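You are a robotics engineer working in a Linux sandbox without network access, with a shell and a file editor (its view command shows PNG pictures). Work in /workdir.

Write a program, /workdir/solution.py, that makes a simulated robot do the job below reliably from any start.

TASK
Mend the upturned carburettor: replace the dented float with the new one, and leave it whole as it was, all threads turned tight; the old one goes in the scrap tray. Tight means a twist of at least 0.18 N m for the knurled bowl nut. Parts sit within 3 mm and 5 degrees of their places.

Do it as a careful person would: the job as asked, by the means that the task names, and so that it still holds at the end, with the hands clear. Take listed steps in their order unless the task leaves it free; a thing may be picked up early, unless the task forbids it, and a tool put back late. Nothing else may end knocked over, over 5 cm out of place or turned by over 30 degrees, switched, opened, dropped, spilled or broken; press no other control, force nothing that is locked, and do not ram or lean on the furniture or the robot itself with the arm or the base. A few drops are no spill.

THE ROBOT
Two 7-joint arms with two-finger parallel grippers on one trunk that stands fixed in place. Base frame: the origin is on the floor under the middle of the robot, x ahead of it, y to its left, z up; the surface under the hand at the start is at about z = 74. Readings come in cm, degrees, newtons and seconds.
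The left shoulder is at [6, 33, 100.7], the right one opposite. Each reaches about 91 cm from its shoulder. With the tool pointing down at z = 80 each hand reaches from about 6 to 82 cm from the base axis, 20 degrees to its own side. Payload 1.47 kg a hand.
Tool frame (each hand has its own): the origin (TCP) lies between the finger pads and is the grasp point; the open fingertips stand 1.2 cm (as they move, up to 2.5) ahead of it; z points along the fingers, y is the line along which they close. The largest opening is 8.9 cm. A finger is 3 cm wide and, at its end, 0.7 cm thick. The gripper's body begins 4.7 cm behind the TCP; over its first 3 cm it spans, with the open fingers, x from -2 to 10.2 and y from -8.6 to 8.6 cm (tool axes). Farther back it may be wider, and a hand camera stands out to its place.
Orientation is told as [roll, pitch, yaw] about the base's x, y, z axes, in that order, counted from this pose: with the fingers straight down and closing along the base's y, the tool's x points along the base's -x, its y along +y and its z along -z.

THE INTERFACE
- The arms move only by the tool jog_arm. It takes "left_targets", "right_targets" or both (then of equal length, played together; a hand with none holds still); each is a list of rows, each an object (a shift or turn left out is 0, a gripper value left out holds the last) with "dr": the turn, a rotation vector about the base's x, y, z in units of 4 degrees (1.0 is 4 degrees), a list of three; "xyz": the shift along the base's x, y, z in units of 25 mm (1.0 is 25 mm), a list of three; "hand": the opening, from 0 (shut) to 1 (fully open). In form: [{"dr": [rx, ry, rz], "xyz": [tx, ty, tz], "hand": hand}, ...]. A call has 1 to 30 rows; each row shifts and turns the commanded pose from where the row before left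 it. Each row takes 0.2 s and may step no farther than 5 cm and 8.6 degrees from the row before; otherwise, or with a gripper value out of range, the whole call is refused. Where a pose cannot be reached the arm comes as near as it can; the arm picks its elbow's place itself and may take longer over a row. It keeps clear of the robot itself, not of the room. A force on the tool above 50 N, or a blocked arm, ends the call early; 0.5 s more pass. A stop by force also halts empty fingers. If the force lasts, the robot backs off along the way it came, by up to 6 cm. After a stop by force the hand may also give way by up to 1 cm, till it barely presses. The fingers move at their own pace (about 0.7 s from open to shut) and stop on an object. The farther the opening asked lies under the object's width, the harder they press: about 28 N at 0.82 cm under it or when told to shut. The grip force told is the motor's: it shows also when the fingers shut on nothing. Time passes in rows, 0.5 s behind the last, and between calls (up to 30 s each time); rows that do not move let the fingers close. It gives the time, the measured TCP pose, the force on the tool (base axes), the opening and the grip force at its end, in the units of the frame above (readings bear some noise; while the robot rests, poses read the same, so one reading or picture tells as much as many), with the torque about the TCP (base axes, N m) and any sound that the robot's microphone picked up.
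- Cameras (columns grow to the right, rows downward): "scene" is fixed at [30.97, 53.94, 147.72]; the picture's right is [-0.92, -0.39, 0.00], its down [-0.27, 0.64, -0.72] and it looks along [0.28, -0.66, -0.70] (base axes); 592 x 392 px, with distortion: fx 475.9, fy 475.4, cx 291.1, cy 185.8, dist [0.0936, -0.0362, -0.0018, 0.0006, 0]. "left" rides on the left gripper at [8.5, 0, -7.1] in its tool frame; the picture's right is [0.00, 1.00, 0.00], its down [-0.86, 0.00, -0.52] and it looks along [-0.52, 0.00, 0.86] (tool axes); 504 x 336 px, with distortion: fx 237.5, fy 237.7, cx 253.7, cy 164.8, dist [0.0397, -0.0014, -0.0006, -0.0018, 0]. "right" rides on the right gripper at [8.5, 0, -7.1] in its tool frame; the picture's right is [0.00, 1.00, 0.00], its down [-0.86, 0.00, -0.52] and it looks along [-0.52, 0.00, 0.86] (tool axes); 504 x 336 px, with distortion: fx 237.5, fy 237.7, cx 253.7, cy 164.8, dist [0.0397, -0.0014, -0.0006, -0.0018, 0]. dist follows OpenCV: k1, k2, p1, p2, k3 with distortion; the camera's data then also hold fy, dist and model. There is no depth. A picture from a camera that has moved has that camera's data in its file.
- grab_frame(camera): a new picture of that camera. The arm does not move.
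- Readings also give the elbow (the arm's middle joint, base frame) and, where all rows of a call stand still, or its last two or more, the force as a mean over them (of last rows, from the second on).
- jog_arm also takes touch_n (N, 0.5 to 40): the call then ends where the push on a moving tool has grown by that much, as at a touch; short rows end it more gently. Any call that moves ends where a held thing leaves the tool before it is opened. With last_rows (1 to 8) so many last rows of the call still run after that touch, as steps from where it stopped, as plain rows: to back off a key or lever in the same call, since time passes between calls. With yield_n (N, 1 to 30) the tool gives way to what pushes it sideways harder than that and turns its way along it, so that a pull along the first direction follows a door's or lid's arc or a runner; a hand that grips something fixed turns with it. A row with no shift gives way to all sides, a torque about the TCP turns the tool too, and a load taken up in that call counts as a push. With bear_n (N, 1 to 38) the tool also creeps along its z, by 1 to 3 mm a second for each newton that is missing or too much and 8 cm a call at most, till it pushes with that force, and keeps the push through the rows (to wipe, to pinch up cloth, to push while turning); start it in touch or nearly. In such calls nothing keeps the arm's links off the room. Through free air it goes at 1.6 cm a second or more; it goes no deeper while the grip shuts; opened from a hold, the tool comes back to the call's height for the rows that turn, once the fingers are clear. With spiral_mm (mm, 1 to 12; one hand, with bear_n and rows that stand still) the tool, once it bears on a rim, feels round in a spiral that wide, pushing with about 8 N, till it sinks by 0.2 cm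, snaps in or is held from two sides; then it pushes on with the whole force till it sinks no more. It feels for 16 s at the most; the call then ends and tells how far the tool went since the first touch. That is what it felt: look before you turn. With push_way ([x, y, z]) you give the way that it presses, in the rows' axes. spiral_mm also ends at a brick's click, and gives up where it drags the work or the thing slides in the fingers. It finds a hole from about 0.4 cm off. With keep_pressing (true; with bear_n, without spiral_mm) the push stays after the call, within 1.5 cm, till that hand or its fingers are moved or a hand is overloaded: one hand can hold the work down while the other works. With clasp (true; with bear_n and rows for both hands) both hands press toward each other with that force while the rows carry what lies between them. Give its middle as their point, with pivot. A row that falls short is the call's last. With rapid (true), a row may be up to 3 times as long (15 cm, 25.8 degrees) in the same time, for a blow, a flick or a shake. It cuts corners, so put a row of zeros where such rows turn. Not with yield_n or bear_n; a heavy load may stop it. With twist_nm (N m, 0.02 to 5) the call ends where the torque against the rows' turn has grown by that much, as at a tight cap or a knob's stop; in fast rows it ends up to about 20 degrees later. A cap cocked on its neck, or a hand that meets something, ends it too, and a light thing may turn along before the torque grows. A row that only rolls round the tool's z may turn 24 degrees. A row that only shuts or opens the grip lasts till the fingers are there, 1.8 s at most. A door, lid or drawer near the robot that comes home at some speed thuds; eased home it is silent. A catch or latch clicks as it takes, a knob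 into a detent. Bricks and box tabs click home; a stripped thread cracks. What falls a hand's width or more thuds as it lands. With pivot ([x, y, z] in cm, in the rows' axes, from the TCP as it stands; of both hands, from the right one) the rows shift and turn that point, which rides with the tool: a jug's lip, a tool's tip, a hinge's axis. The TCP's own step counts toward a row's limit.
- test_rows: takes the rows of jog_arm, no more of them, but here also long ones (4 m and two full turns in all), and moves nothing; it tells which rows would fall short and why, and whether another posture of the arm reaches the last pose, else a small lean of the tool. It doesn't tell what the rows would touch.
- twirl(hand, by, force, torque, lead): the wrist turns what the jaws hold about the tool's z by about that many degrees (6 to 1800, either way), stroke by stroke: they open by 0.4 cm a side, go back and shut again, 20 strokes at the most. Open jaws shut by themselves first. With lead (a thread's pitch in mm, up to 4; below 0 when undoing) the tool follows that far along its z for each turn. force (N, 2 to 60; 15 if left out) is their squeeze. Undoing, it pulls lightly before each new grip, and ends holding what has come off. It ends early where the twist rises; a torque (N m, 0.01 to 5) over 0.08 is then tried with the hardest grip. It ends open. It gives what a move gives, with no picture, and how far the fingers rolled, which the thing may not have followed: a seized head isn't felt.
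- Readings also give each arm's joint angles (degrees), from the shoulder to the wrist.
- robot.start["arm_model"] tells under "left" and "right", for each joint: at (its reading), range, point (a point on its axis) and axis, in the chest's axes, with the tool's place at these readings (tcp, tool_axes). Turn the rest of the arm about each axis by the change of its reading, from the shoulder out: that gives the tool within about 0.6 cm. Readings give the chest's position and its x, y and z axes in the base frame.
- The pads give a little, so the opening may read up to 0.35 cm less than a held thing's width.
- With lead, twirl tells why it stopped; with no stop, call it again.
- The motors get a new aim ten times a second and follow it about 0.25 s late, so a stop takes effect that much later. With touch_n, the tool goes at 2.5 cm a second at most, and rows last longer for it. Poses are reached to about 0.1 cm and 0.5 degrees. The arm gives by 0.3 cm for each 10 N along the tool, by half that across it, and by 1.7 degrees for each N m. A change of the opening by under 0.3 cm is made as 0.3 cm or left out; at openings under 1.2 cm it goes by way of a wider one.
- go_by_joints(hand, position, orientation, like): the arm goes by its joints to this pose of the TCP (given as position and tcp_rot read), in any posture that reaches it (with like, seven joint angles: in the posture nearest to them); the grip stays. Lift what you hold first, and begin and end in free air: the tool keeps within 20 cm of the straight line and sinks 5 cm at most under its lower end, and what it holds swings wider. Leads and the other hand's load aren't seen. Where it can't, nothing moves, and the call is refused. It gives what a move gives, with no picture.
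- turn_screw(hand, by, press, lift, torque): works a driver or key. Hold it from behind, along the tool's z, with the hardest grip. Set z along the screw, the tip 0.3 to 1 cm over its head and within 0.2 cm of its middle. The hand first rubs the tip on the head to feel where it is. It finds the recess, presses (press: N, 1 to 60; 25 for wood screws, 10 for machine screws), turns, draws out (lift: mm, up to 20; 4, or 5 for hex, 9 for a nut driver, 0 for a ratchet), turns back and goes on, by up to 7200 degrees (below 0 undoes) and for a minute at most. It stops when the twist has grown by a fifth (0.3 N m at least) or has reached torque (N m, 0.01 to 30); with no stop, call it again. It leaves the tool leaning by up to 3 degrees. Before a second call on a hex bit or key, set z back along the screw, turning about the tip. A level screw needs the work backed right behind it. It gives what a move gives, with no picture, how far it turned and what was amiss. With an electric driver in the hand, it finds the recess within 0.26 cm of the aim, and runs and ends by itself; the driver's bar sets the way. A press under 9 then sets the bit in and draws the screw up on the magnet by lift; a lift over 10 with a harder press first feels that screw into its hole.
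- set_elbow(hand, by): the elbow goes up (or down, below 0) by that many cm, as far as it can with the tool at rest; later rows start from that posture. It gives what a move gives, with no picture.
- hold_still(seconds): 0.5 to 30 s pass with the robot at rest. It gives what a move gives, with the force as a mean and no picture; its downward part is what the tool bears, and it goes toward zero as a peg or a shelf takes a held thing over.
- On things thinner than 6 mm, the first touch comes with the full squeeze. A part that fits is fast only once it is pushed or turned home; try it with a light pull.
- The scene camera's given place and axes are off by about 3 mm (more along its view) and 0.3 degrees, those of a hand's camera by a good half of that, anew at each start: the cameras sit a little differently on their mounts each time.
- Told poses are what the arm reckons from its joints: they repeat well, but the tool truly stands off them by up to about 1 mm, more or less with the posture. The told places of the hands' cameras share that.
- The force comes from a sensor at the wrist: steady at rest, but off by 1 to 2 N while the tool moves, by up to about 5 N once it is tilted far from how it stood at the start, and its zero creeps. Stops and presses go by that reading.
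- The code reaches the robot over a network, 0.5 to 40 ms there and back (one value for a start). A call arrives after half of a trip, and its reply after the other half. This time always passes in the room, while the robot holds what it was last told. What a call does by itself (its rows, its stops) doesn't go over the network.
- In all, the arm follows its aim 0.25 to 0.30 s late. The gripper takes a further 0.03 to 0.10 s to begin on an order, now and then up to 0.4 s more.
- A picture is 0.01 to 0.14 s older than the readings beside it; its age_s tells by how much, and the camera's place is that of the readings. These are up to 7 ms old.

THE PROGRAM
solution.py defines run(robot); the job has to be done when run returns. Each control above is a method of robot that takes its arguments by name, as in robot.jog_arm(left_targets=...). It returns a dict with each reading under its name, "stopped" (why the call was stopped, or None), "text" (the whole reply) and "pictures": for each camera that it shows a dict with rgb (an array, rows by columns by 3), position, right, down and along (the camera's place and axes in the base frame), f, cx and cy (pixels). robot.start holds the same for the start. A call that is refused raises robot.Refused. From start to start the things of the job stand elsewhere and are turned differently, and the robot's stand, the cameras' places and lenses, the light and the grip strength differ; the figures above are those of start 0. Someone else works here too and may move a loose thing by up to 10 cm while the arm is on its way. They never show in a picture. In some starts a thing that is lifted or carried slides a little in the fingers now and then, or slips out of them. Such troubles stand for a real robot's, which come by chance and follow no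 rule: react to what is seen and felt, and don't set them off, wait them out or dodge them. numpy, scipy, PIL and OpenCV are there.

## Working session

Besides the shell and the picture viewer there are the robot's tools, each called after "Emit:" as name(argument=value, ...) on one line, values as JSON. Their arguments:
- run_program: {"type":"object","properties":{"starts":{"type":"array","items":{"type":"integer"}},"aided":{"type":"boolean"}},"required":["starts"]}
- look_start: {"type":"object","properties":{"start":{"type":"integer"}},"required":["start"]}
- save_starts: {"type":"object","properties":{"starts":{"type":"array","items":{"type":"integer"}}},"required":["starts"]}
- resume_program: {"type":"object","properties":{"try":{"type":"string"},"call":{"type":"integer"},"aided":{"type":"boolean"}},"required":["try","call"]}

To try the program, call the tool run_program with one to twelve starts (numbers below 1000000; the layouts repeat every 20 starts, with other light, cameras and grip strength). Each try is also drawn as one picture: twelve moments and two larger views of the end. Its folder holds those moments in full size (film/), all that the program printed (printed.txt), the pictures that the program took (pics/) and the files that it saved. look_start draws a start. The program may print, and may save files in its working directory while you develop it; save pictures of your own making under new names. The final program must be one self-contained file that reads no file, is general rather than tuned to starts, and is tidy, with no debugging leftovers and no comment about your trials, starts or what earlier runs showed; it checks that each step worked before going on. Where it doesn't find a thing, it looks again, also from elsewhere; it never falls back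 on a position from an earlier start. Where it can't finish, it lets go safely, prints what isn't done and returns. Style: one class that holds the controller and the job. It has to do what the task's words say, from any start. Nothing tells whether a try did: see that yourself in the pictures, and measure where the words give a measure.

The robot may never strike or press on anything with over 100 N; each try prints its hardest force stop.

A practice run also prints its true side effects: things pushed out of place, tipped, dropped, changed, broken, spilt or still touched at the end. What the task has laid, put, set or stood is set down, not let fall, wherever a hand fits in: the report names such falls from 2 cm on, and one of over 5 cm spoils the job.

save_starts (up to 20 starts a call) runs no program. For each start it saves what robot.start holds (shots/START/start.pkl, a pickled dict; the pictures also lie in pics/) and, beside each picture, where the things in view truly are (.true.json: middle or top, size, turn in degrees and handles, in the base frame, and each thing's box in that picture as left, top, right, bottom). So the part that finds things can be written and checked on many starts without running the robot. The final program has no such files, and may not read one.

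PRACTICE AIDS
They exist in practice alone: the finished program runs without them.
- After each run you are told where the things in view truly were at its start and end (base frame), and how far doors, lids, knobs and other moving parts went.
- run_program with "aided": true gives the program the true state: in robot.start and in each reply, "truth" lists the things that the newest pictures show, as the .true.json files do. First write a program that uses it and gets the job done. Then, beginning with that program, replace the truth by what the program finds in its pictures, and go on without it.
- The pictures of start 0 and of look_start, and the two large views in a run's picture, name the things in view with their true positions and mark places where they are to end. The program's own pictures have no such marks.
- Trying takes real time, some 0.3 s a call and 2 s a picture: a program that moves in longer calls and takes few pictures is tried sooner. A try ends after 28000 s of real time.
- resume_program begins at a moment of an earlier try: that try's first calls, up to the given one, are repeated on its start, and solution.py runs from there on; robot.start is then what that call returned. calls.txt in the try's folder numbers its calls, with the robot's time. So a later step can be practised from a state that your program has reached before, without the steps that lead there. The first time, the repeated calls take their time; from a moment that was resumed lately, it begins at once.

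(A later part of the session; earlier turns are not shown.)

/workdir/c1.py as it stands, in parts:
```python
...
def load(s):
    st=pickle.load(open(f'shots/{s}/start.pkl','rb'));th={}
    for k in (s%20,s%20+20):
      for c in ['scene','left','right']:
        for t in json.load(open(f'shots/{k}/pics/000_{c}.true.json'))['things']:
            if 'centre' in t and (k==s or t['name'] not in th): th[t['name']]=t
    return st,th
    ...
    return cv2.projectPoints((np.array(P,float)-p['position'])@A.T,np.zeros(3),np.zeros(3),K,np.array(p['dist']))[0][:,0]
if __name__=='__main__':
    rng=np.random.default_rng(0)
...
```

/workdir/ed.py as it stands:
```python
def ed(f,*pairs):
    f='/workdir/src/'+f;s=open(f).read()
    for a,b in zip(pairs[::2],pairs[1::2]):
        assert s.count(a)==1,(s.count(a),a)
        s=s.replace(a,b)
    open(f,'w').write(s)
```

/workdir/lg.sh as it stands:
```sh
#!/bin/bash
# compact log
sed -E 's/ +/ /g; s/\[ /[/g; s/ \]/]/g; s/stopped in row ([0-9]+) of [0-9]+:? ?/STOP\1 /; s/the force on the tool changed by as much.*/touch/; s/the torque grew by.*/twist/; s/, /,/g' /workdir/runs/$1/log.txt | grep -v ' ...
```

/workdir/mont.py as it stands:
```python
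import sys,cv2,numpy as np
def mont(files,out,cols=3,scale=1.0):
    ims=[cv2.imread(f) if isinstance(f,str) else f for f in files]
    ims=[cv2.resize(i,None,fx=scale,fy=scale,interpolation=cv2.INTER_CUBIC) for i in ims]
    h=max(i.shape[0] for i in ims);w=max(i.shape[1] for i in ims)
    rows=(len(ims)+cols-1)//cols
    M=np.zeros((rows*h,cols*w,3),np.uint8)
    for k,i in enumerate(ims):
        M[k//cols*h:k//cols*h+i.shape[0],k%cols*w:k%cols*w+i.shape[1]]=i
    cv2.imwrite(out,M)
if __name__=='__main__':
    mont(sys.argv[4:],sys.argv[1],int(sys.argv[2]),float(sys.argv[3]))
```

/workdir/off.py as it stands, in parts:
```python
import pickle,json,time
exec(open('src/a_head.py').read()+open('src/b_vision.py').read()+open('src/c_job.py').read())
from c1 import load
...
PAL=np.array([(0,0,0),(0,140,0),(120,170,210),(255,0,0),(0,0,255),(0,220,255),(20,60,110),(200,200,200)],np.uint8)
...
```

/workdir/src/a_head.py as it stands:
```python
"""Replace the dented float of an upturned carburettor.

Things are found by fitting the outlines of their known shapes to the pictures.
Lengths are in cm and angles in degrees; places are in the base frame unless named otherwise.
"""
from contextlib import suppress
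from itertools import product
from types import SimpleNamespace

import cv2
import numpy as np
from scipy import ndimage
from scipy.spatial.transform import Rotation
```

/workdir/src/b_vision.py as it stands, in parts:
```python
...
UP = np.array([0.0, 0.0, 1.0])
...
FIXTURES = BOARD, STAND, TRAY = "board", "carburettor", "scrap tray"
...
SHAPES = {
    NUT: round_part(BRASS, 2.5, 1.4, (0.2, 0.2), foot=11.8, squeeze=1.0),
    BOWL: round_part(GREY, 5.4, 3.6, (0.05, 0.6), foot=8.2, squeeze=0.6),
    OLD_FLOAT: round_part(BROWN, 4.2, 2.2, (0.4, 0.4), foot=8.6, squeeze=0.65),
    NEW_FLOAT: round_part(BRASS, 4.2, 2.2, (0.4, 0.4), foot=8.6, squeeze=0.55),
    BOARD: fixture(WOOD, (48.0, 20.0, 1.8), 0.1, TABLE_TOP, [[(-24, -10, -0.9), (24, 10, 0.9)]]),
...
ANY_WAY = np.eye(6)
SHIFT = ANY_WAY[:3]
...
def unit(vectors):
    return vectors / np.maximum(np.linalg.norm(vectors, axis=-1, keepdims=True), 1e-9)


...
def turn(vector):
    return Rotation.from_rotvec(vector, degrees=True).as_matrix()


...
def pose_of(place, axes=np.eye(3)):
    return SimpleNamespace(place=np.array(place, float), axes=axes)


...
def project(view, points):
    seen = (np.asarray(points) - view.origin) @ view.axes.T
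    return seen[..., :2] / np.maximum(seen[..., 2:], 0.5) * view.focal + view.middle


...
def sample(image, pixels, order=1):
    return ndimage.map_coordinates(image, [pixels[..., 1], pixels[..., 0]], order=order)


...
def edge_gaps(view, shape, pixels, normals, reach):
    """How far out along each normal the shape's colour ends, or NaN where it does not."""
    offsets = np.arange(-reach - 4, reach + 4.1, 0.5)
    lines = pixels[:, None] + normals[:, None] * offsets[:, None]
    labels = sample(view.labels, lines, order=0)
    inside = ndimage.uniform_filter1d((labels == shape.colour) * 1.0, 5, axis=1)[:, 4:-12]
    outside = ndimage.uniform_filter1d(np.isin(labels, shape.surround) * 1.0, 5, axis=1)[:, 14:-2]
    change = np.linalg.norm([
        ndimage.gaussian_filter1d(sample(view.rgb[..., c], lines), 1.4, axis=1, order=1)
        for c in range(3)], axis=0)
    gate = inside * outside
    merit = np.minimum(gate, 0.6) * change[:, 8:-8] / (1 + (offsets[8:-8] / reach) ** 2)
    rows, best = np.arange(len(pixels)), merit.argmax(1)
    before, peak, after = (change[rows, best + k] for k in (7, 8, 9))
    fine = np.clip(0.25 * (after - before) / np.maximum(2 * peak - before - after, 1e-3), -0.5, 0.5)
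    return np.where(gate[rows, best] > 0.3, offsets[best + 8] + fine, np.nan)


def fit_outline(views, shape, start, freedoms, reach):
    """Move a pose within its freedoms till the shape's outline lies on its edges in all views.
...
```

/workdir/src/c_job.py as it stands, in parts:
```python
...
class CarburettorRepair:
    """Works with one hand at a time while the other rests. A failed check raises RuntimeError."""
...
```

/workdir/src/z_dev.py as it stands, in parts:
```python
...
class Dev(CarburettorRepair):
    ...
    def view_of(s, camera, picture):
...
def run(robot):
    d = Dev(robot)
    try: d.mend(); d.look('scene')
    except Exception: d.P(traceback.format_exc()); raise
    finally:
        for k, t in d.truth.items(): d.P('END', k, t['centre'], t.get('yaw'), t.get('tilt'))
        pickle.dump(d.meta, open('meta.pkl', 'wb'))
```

```bash
cd /workdir && ./lg.sh 013_start14 | sed -n '345,361p;383,402p;425,494p' | cut -c1-200 | sed -E 's/ j \[.*\] e [0-9]+//; s/stopped in row//; s/\((left|right) hand\)//'
```

```text
 > check_hold 
 > lower_onto_post 244.100 
 J 482.8/1016 l 1 [66.87 3.23 93.98 -0.1 -0.1 244.2] F [-0.1,0.6,-0.8] M 0.02 w 4.08 14.5 
 J 484.6/1020 l 6 [66.9 3.16 93.02 -0.1 -0.1 244.1] F [-0.2,0.6,-0.1] M 0.03 w 4.08 14.1 
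 J 485.9/1023 l 4 {'touch_n': 3} [66.84 3.21 92.08 0.3 0.2 244.1] F [-0.2,0.5,-0.1] M 0.02 w 4.08 14.3 
 J 490.0/1033 l 30 {'touch_n': 2} [66.83 3.28 89.21 0.3 0.2 244.1] F [0.5,1.0,-0.4] M 0.03 w 4.08 14.2  18 : touch
 < lower_onto_post [66.84 3.21 87.18 0. 0. 244.1]
 > feel_for_hole 
 J 501.4/1064 l 3 {'bear_n': 5,'spiral_mm': 4} [66.83 3.3 87.08 -0.1 0.2 244.] F [1.5,0.4,0.8] M 0.03 w 4.08 14.0  3 : it sank and bears again,or is held fro
 J 502.4/1068 l 2 {'touch_n': 2} [66.84 3.3 87.08 -0.1 0.1 244.] F [0.7,0.5,0.2] M 0.03 w 4.08 13.8  2 : touch
 J 503.4/1069 l 1 [66.83 3.3 87.07 -0.1 0.1 244.] F [0.0,0.4,-0.3] M 0.03 w 5.31 0.0 
 > check_seated new float 
 J 504.7/1071 l 4 [66.82 3.22 90.67 -0.1 0.2 244.] F [-0.1,0.5,-0.2] M 0.02 w 5.31 0.0 
 J 505.9/1073 l 1 [66.82 3.21 90.67 -0.1 0.1 244.] F [0.0,0.5,-0.3] M 0.03 w 1.92 0.0 
 J 508.6/1077 l 12 {'touch_n': 2} [66.83 3.23 89.12 -0.1 0.1 244.] F [-0.1,0.3,0.2] M 0.03 w 1.92 0.6  11 : touch
 J 509.5/1079 l 2 [66.81 3.18 90.67 0.2 -0.2 244.] F [-0.2,0.6,-0.4] M 0.03 w 1.92 0.1 
> fit bowl 
 > check_hold 
 > lower_onto_post 243.800 
 J 537.5/1137 l 1 [66.81 3.19 93.97 0. 0.1 243.8] F [0.1,0.2,-0.7] M 0.04 w 5.4 16.6 
 J 539.2/1140 l 6 [66.88 3.19 92.69 -0.1 0.1 243.8] F [-0.1,0.1,-0.5] M 0.03 w 5.4 17.1 
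 J 540.4/1142 l 3 {'touch_n': 3} [66.74 3.14 91.74 -0.1 0.1 243.8] F [-0.4,0.1,-0.4] M 0.03 w 5.4 16.7 
 J 544.1/1150 l 16 {'touch_n': 2} [66.8 3.13 88.9 0. 0.1 243.8] F [-0.2,0.3,-0.4] M 0.03 w 5.4 16.5 
 J 546.6/1157 l 16 {'touch_n': 2} [66.85 3.31 87.43 -0.1 0.1 243.9] F [0.0,1.3,-0.6] M 0.03 w 5.4 17.4  10 : touch
 < lower_onto_post [66.83 3.17 86.49 0. 0. 243.8]
 > feel_for_hole 
 J 553.4/1182 l 3 {'bear_n': 5,'spiral_mm': 4} [66.94 3.26 86.42 0. 0.2 243.7] F [-1.4,0.8,0.7] M 0.04 w 5.4 16.8  3 : it sank and bears again,or is held fro
 J 554.4/1185 l 2 {'touch_n': 2} [66.96 3.28 86.42 0.1 0.2 243.7] F [-0.5,0.5,0.2] M 0.02 w 5.4 16.6  2 : touch
 J 555.3/1187 l 1 [66.96 3.28 86.42 0.1 0.2 243.7] F [-0.5,0.3,-0.1] M 0.02 w 6.48 0.1 
 > check_seated bowl 
 J 557.1/1191 l 6 [66.86 3.21 91.77 0.2 0.2 243.7] F [-0.5,0.3,-0.2] M 0.02 w 6.51 0.1 
 J 558.2/1193 l 1 [66.85 3.21 91.73 0.1 0.2 243.7] F [-0.5,0.3,-0.2] M 0.02 w 1.83 0.0 
 J 561.0/1198 l 12 {'touch_n': 2} [66.9 3.23 90.1 0.1 0.2 243.7] F [-0.5,0.6,0.1] M 0.03 w 1.83 0.0  11 : touch
 J 561.9/1201 l 2 [66.91 3.18 91.76 0.1 -0.5 243.6] F [-0.2,0.1,0.0] M 0.03 w 1.83 0.1 
> screw_nut_on 
 > fetch nut carburettor 
 > locate nut [66.84 3.18 76.55] 
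 > check_hold 
 > lower_onto_post 273.896 
 J 593.1/1263 l 11 [66.81 3.2 93.94 0.1 -0.1 273.6] F [-0.1,0.7,-0.5] M 0.02 w 2.61 28.1 
 J 594.9/1267 l 6 [66.81 3.16 93.09 0.1 -0.1 273.5] F [0.0,0.2,-0.4] M 0.03 w 2.61 28.3 
 J 596.0/1269 l 3 {'touch_n': 3} [66.82 3.26 92.22 0.1 -0.1 274.1] F [-0.6,0.1,-0.3] M 0.03 w 2.61 28.0 
 J 598.0/1273 l 12 {'touch_n': 2} [66.86 3.24 91.18 0.2 -0.1 274.1] F [0.0,0.4,0.4] M 0.04 w 2.61 28.1  7 : touch
 < lower_onto_post [66.84 3.23 90.52 0. 0. 273.9]
 > start_thread [66.84 3.23 91.18 0. 0. 273.9] 
 J 602.8/1288 l 21 {'bear_n': 3,'twist_nm': 0.12} [66.88 3.27 91.1 -0.1 0.2 33.8] F [-0.2,0.4,3.5] M 0.06 w 2.61 27.7 
 J 604.2/1292 l 9 {'touch_n': 3} [66.88 3.27 91.1 -0.1 0.2 34.1] F [-0.5,0.3,-0.6] M 0.01 w 2.61 27.6  5 : touch
 J 605.2/1294 l 1 [66.88 3.26 91.11 -0.1 0.2 34.1] F [-0.1,0.2,0.2] M 0.04 w 3.6 0.1 
 J 608.5/1299 l 13 [66.83 3.08 91.12 0.1 -0.2 274.3] F [-0.2,0.7,-0.2] M 0.03 w 3.6 0.0 
 J 609.5/1302 l 1 [66.88 3.08 91.13 0.2 -0.2 274.3] F [2.3,-0.3,-0.2] M 0.03 w 2.61 27.7 
 J 612.6/1312 l 13 {'twist_nm': 0.12} [66.98 3.32 91.02 0.1 -0.5 34.3] F [1.1,3.5,0.6] M 0.04 w 2.61 27.7 
 J 613.6/1314 l 1 [66.82 3.1 90.92 0.3 0. 34.2] F [-0.4,0.0,-0.1] M 0.02 w 3.6 0.1 
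 J 616.7/1318 l 13 [66.85 3.14 90.91 0.1 -0.1 274.5] F [-0.1,0.3,0.3] M 0.03 w 3.6 0.0 
 J 617.7/1320 l 1 [66.86 3.12 90.92 0.1 -0.2 274.5] F [0.7,0.0,0.4] M 0.04 w 2.61 28.1 
 J 620.8/1331 l 13 {'twist_nm': 0.12} [66.95 3.3 90.8 0.1 -0.6 34.1] F [2.1,2.4,0.2] M 0.05 w 2.61 28.3 
 J 621.8/1332 l 1 [66.81 3.08 90.82 0.3 -0.1 34.1] F [-0.4,0.3,0.2] M 0.03 w 3.6 0.0 
 J 624.9/1336 l 13 [66.85 3.19 90.84 0.2 -0.2 274.3] F [-0.3,0.2,0.1] M 0.02 w 3.6 0.1 
 J 625.8/1338 l 1 [66.87 3.17 90.84 0.2 -0.2 274.2] F [0.8,-0.2,0.5] M 0.04 w 2.61 27.5 
 J 629.2/1350 l 13 {'twist_nm': 0.12} [66.92 3.28 90.77 0.2 -0.3 34.2] F [1.5,2.4,0.1] M 0.01 w 2.61 28.5 
 J 630.1/1352 l 1 [66.86 3.11 90.71 0.2 -0.3 34.2] F [-0.2,0.5,0.0] M 0.03 w 3.6 0.1 
 J 633.3/1356 l 13 [66.83 3.06 90.73 0.1 0. 274.2] F [-0.2,0.3,0.4] M 0.03 w 3.6 0.0 
 J 634.2/1358 l 1 [66.88 3.09 90.69 0.1 0. 274.4] F [2.4,-0.7,0.0] M 0.05 w 2.61 28.3 
 J 637.6/1368 l 13 {'twist_nm': 0.12} [66.95 3.29 90.56 0.1 -0.4 34.2] F [1.8,2.8,-0.2] M 0.05 w 2.61 27.3 
 J 638.5/1370 l 1 [66.82 3.05 90.6 0.3 0. 34.1] F [-0.4,0.1,0.3] M 0.03 w 3.57 0.1 
 J 641.9/1375 l 13 [66.87 3.09 90.58 0. -0.2 274.4] F [0.5,0.2,0.3] M 0.03 w 3.57 0.0 
 J 642.8/1377 l 1 [66.9 3.09 90.54 0. -0.2 274.4] F [0.4,-0.6,-0.1] M 0.04 w 2.61 28.0 
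 J 648.4/1397 l 25 {'twist_nm': 0.12} [66.98 3.28 90.43 0.2 -0.3 34.1] F [1.8,2.9,0.0] M 0.05 w 2.61 27.8 
 J 649.3/1398 l 1 [66.85 3.14 90.58 0.2 -0.3 34.1] F [-0.1,0.3,-0.1] M 0.03 w 3.57 0.1 
 J 652.5/1403 l 13 [66.87 3.1 90.57 0.2 -0.1 274.3] F [0.2,0.4,0.1] M 0.02 w 3.57 0.1 
 J 653.4/1406 l 1 [66.9 3.1 90.56 0.2 -0.1 274.3] F [1.7,0.2,-0.2] M 0.04 w 2.61 28.2 
 J 659.0/1426 l 25 {'twist_nm': 0.12} [66.96 3.29 90.48 0.1 -0.4 33.9] F [4.9,1.1,0.0] M 0.02 w 2.61 27.6 
 J 660.3/1429 l 1 [66.96 3.29 90.48 0.2 -0.4 33.7] F [-0.1,0.3,0.0] M 0.03 w 3.6 0.0 
 J 663.5/1433 l 13 [66.86 3.15 90.6 0.2 0. 274.3] F [-0.3,0.1,0.1] M 0.03 w 3.6 0.1 
 J 664.4/1435 l 1 [66.89 3.12 90.6 0.3 0. 274.3] F [1.1,-0.1,0.0] M 0.06 w 2.61 28.1 
 J 670.2/1456 l 25 {'twist_nm': 0.12} [66.95 3.27 90.51 0.1 -0.2 33.9] F [2.1,1.9,-0.1] M 0.06 w 2.61 27.9 
 J 671.1/1457 l 1 [66.83 3.09 90.57 0. -0.2 34.2] F [0.0,0.2,0.2] M 0.04 w 3.6 0.0 
 J 674.3/1460 l 13 [66.86 3.1 90.64 0.2 -0.2 274.5] F [0.2,0.2,-0.3] M 0.04 w 3.6 0.1 
 J 675.2/1463 l 1 [66.86 3.13 90.57 0.2 -0.2 274.] F [1.2,0.2,0.6] M 0.05 w 2.61 27.9 
 J 680.8/1484 l 25 {'twist_nm': 0.12} [66.94 3.26 90.47 0.2 -0.5 34.3] F [2.0,2.3,0.2] M 0.11 w 2.61 27.7 
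 J 681.7/1485 l 1 [66.89 3.11 90.57 0.3 0. 34.2] F [-0.1,0.3,0.2] M 0.03 w 3.6 0.1 
 J 684.9/1489 l 13 [66.88 3.14 90.7 0.1 -0.3 274.4] F [0.0,0.4,0.1] M 0.04 w 3.6 0.0 
 J 685.8/1491 l 1 [66.93 3.14 90.71 0.2 -0.3 274.4] F [1.8,0.1,0.1] M 0.07 w 2.61 27.6 
 J 686.8/1494 l 25 {'twist_nm': 0.12} [66.92 3.16 90.7 0.2 -0.2 265.] F [0.9,0.9,0.0] M -0.06 w 2.61 28.0  3 : twist
 J 687.7/1496 l 1 [66.92 3.16 90.69 0.2 -0.2 265.1] F [0.1,0.1,-0.2] M 0.04 w 3.6 0.1 
 > check_seated nut 
 J 688.9/1498 l 3 [66.77 3.17 93.08 0.2 -0.2 265.] F [0.1,0.3,-0.2] M 0.03 w 3.6 0.0 
 J 689.8/1499 l 1 [66.76 3.19 93.11 0.2 -0.2 265.] F [0.1,0.2,0.0] M 0.03 w 1.89 0.0 
 J 692.6/1503 l 12 {'touch_n': 2} [66.79 3.18 91.5 0.2 -0.2 265.] F [-0.1,0.5,1.0] M 0.03 w 1.89 0.1  11 : touch
 J 693.5/1506 l 2 [66.87 3.16 93.09 0. 0.3 265.] F [0.1,0.3,-0.3] M 0.04 w 1.89 0.0 
 > tighten_nut [66.84 3.19 90.48 0. 0. 153.9] 
 J 694.5/1508 l 1 [66.87 3.16 93.08 0. 0.3 265.] F [-0.1,0.3,-0.1] M 0.03 w 3.6 0.1 
 J 695.8/1510 l 4 [66.9 3.2 93.06 -0.3 0.1 193.9] F [-0.2,0.3,-0.1] M 0.03 w 3.6 0.1 
 J 697.8/1512 l 7 [66.87 3.16 90.5 -0.3 0.1 194.2] F [0.0,0.2,0.0] M 0.05 w 3.6 0.0 
 J 698.7/1515 l 1 [66.87 3.19 90.49 -0.3 0.1 194.2] F [-0.7,1.0,0.2] M 0.04 w 2.52 26.7 
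 J 699.5/1519 l 1 [66.87 3.19 90.49 -0.3 0.1 191.2] F [0.0,0.7,-0.3] M 0.2 w 2.52 26.2 
 J 700.2/1521 l 1 [66.87 3.2 90.49 -0.2 0.2 188.2] F [-0.2,0.7,0.4] M 0.23 w 2.52 25.9 
 J 700.9/1523 l 1 [66.87 3.2 90.49 -0.2 0.2 185.6] F [-0.1,0.4,0.2] M 0.24 w 2.52 25.8 
 J 701.7/1526 l 1 [66.87 3.2 90.49 -0.2 0.2 182.4] F [0.2,0.2,-0.2] M 0.25 w 2.52 25.9 
 J 702.4/1528 l 1 [66.87 3.2 90.49 -0.2 0.3 179.5] F [0.4,0.1,0.0] M 0.33 w 2.52 26.7 
 J 703.4/1531 l 1 [66.87 3.2 90.5 -0.2 0.3 179.] F [0.0,0.2,0.0] M 0.04 w 3.57 0.0 
 < tighten_nut 0.280
 > check_seated nut 
 J 704.5/1532 l 3 [66.87 3.18 93.16 -0.2 0.3 179.] F [0.3,0.4,-0.3] M 0.04 w 3.57 0.1 
 J 705.5/1533 l 1 [66.86 3.19 93.15 -0.2 0.3 179.] F [-0.1,0.2,0.0] M 0.04 w 1.83 0.0 
 J 708.3/1538 l 12 {'touch_n': 2} [66.87 3.22 91.51 -0.2 0.3 179.] F [0.0,0.2,0.5] M 0.05 w 1.83 0.2  12 : touch
 J 709.3/1539 l 2 [66.79 3.24 93.09 -0.1 -0.2 179.] F [0.0,0.1,-0.3] M 0.04 w 1.83 0.0 
> keep_scrapped 
```

```bash
cd /workdir && cat >> off.py <<'EOF'
import re,os
def runviews(run):
    """views of a run, rebuilt from its pictures"""
    d=f'runs/{run}/';fs=sorted(glob.glob(d+'pics/*.png'),key=lambda f:int(os.path.basename(f).split('_')[0]));c=CarburettorRepair.__new__(CarburettorRepair);c.table_colours={};c.mount_errors={}
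    meta=pickle.load(open(d+'meta.pkl','rb')) if os.path.exists(d+'meta.pkl') else None
    if meta is None:
        meta=[];st=load(int(run.split('start')[1]))[0];R={k:st[k] for k in('left_position','right_position','left_width','right_width')}
        for l in open(d+'log.txt'):
            l=l.strip();m=re.match(r'J \S+ (\w) .*?\[([^\]]*)\] F.* w (\S+)',l)
            if m: h={'l':'left','r':'right'}[m[1]];R[h+'_position']=[float(x) for x in m[2].split()[:3]];R[h+'_width']=float(m[3])
            if l.startswith('PIC'): meta.append(dict(camera=l.split()[2],readings=dict(R)))
    fs[:3]=[d+f"pics/000_{m['camera']}.png" for m in meta[:3]];cache={}
    def get(i):
        if i not in cache:
            p=json.load(open(fs[i][:-3]+'json'));p['rgb']=cv2.imread(fs[i])[...,::-1];c.readings=meta[i]['readings'];v=cache[i]=c.view_of(meta[i]['camera'],p);v.meta=meta[i]
            v.tcp=np.array(c.readings.get(meta[i]['camera']+'_position',[0,0,0]))
        return cache[i]
    for i in range(3): get(i)
    get.meta=meta;get.c=c
    return get
def crop(v,P,box=32,z=4,lab=False):
    u=project(v,np.array(P,float)).round().astype(int);im=PAL[v.labels] if lab else v.rgb[...,::-1].clip(0,255).astype(np.uint8)
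    im=cv2.copyMakeBorder(im,box,box,box,box,0);u=np.clip(u,0,[v.labels.shape[1],v.labels.shape[0]])
    return cv2.resize(im[u[1]:u[1]+2*box,u[0]:u[0]+2*box],None,fx=z,fy=z,interpolation=0 if lab else cv2.INTER_CUBIC)
EOF
for s in 0 14 8; do grep -a 'PIC\|LOC' runs/013_start$s/log.txt | awk '/PIC/{p=$2} /LOC/{printf "%s:%s%s ", p,$2,($3=="float"?"F":"")}'; echo; done
```

```text
4:nut 7:bowl 14:bowl 17:dentedF 20:dentedF 23:scrap 25:dentedF 27:newF 30:carburettor 32:bowl 35:carburettor 37:nut 42:nut 45:carburettor 56:nut 58:nut 60:nut 62:nut 64:nut 66:nut 
4:nut 7:bowl 10:dentedF 13:scrap 15:dentedF 17:newF 20:newF 23:newF 25:newF 33:newF 43:newF 45:newF 50:newF 55:newF 58:carburettor 60:bowl 63:carburettor 68:nut 71:carburettor 73:dentedF 
4:nut 7:bowl 10:dentedF 13:scrap 15:dentedF 17:newF 20:newF 28:newF 33:newF 41:newF 43:newF 48:newF 53:newF 55:newF 62:newF 67:newF 
```

```bash
cd /workdir && cat > t2.py <<'EOF'
from off import *
g=runviews('013_start0');h=runviews('013_start14');k=runviews('013_start8')
A=[41.1,-7,74.7];B=[38.05,-11.04,74.7]
ims=[crop(g(i),A,20,7) for i in(36,37)]+[crop(g(38),A,35,4),crop(h(70),h(70).tcp-[0,0,2.2],35,4)]+[crop(g(i),[56.9,-5.1,88.3],35,4) for i in(3,4)]
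ims+=[crop(g(i),B,20,7) for i in(41,42)]+[crop(g(43),B,35,4),crop(g(44),g(44).tcp-[0,0,2.2],35,4)]+[crop(g(i),[56.9,-5.1,88.3],35,4) for i in(46,47)]
for lab in(0,1): ims+=[crop(h(i),[49.5,-13,75.1],35,4,lab) for i in(19,20)]+[crop(k(i),[46.8,-9.7,75.1],35,4,lab) for i in(40,41)]+[crop(k(i),[70.7,-25,76.1],35,4,lab) for i in(16,17)]
mont(ims,'v/a.png',6,1)
EOF
python t2.py
```

```text
(no output)
```

View /workdir/v/a.png

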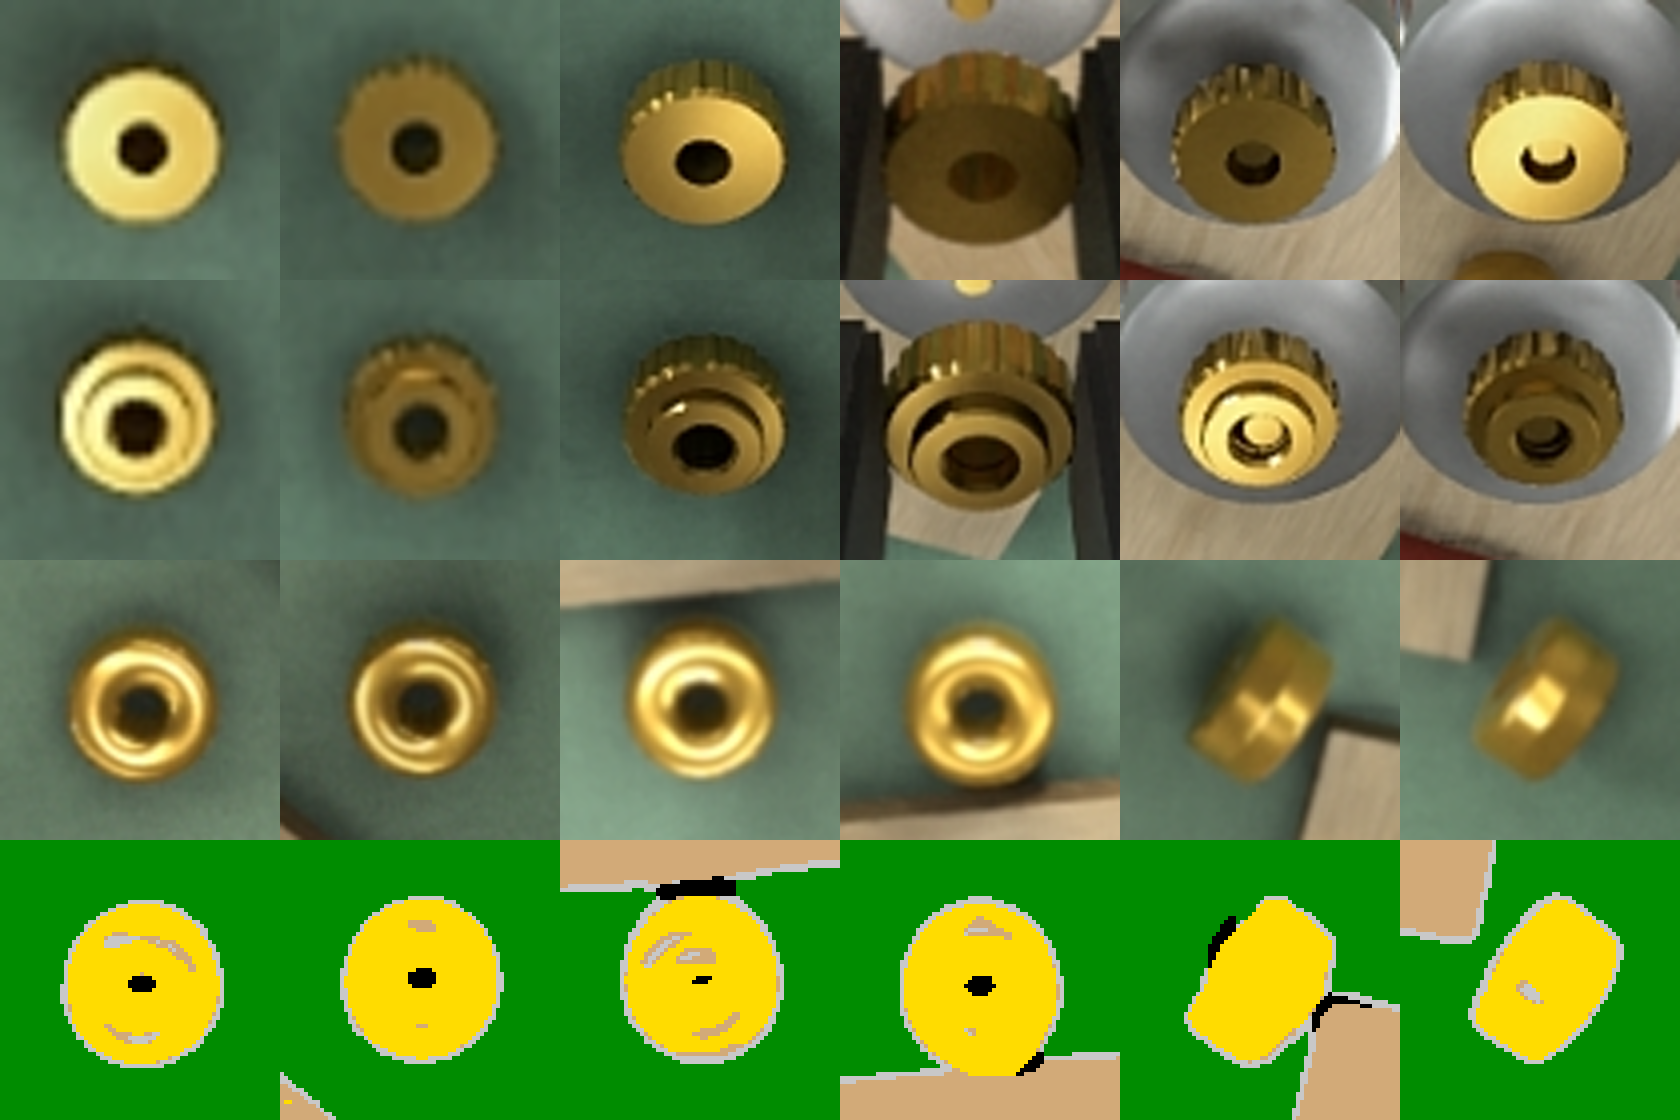

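```bash
cd /workdir && python - <<'EOF'
from ed import ed
ed('b_vision.py','''    change = np.linalg.norm([
        ndimage.gaussian_filter1d(sample(view.rgb[..., c], lines), 1.4, axis=1, order=1)
        for c in range(3)], axis=0)
    gate = inside * outside
''','''    colours = np.dstack([sample(view.rgb[..., channel], lines) for channel in range(3)])
    own = unit(unit(colours[labels == shape.colour]).sum(0))
    change = ndimage.gaussian_filter1d(colours, SIG, axis=1, order=1)
    change = np.linalg.norm(change - KEEP * change @ np.outer(own, own), axis=2)  # gleams count little
    gate = inside * outside
''')
EOF
cat > t4.py <<'EOF'
from off import *
import off
def cases(run):
    g=runviews(run);n=0
    for l in open(f'runs/{run}/log.txt'):
        l=l.strip()
        if l.startswith('PIC'): n=int(l.split()[1])
        m=re.match(r'LOC ([a-z ]+) <\[(.*?)\].* err \[(.*?)\] true tilt (\w+)',l)
        if m:
            e=np.array(m[3].split(),float)
            if abs(e[:2]).max()<2: yield run,n,m[1],np.array(m[2].split(),float)-e,float(m[4].replace('None','0')),[g(n-1),g(n)]
if __name__=='__main__':
  C=[c for r in('013_start0','013_start14','013_start8') for c in cases(r)]
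  for off.KEEP,off.SIG in((0,1.4),(.7,1.4),(.85,1.4),(1,1.4),(.85,2),(.93,2),(1,2),(1,3)):
    R={}
    for run,n,name,P,t,V in C:
        if t>3: continue
        sh=SHAPES[name]
        if name in FIXTURES: p=max((fit_outline(V,sh,pose_of([*P[:2],sh.seat],turn(UP*a)),ANY_WAY[[0,1,2,5]],1.5) for a in(-113,-99,-88)),key=lambda p:p.support);P=[*P[:2],sh.seat]
        else: p=fit_outline(V,sh,pose_of(P),SHIFT,1)
        R.setdefault(name,[]).append([*(p.place-P),p.match,p.support])
    print(off.KEEP,off.SIG,*[f'| {k[:6]} z{np.mean(v,0)[2]:.2f}±{np.std(v,0)[2]:.2f} m{np.min(v,0)[3]:.2f} s{np.mean(v,0)[4]:.2f}' for k,v in R.items()])
EOF
python t4.py
```

```text
0 1.4 | nut z-0.07±0.17 m0.58 s1.36 | bowl z-0.23±0.21 m0.45 s1.33 | dented z-0.09±0.06 m0.53 s1.49 | scrap  z-0.38±0.06 m0.67 s1.55 | new fl z-0.59±0.49 m0.22 s0.86 | carbur z0.11±0.07 m0.61 s1.36
0.7 1.4 | nut z-0.02±0.15 m0.58 s1.54 | bowl z-0.21±0.17 m0.45 s1.33 | dented z-0.12±0.07 m0.56 s1.52 | scrap  z-0.23±0.04 m0.74 s1.62 | new fl z-0.26±0.07 m0.48 s1.45 | carbur z0.12±0.02 m0.68 s1.46
0.85 1.4 | nut z0.11±0.15 m0.73 s1.58 | bowl z-0.19±0.13 m0.45 s1.34 | dented z-0.14±0.07 m0.55 s1.50 | scrap  z-0.20±0.05 m0.77 s1.63 | new fl z-0.07±0.09 m0.69 s1.61 | carbur z0.11±0.01 m0.68 s1.46
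1 1.4 | nut z0.16±0.16 m0.69 s1.52 | bowl z-0.16±0.11 m0.58 s1.38 | dented z-0.15±0.07 m0.52 s1.47 | scrap  z-0.19±0.05 m0.78 s1.62 | new fl z-0.02±0.12 m0.65 s1.64 | carbur z0.10±0.01 m0.69 s1.46
0.85 2 | nut z0.05±0.14 m0.70 s1.60 | bowl z-0.20±0.13 m0.45 s1.33 | dented z-0.14±0.07 m0.54 s1.51 | scrap  z-0.20±0.03 m0.78 s1.67 | new fl z-0.02±0.10 m0.73 s1.69 | carbur z0.11±0.01 m0.69 s1.46
0.93 2 | nut z0.11±0.14 m0.66 s1.52 | bowl z-0.18±0.11 m0.49 s1.34 | dented z-0.15±0.07 m0.52 s1.49 | scrap  z-0.20±0.03 m0.78 s1.67 | new fl z0.01±0.11 m0.68 s1.67 | carbur z0.11±0.01 m0.69 s1.46
1 2 | nut z0.11±0.14 m0.65 s1.51 | bowl z-0.17±0.10 m0.60 s1.38 | dented z-0.15±0.07 m0.52 s1.48 | scrap  z-0.19±0.03 m0.78 s1.67 | new fl z0.02±0.11 m0.68 s1.66 | carbur z0.11±0.01 m0.69 s1.46
1 3 | nut z0.06±0.13 m0.67 s1.55 | bowl z-0.18±0.10 m0.60 s1.36 | dented z-0.15±0.07 m0.54 s1.48 | scrap  z-0.24±0.04 m0.81 s1.74 | new fl z0.08±0.11 m0.77 s1.69 | carbur z0.13±0.01 m0.69 s1.47
```

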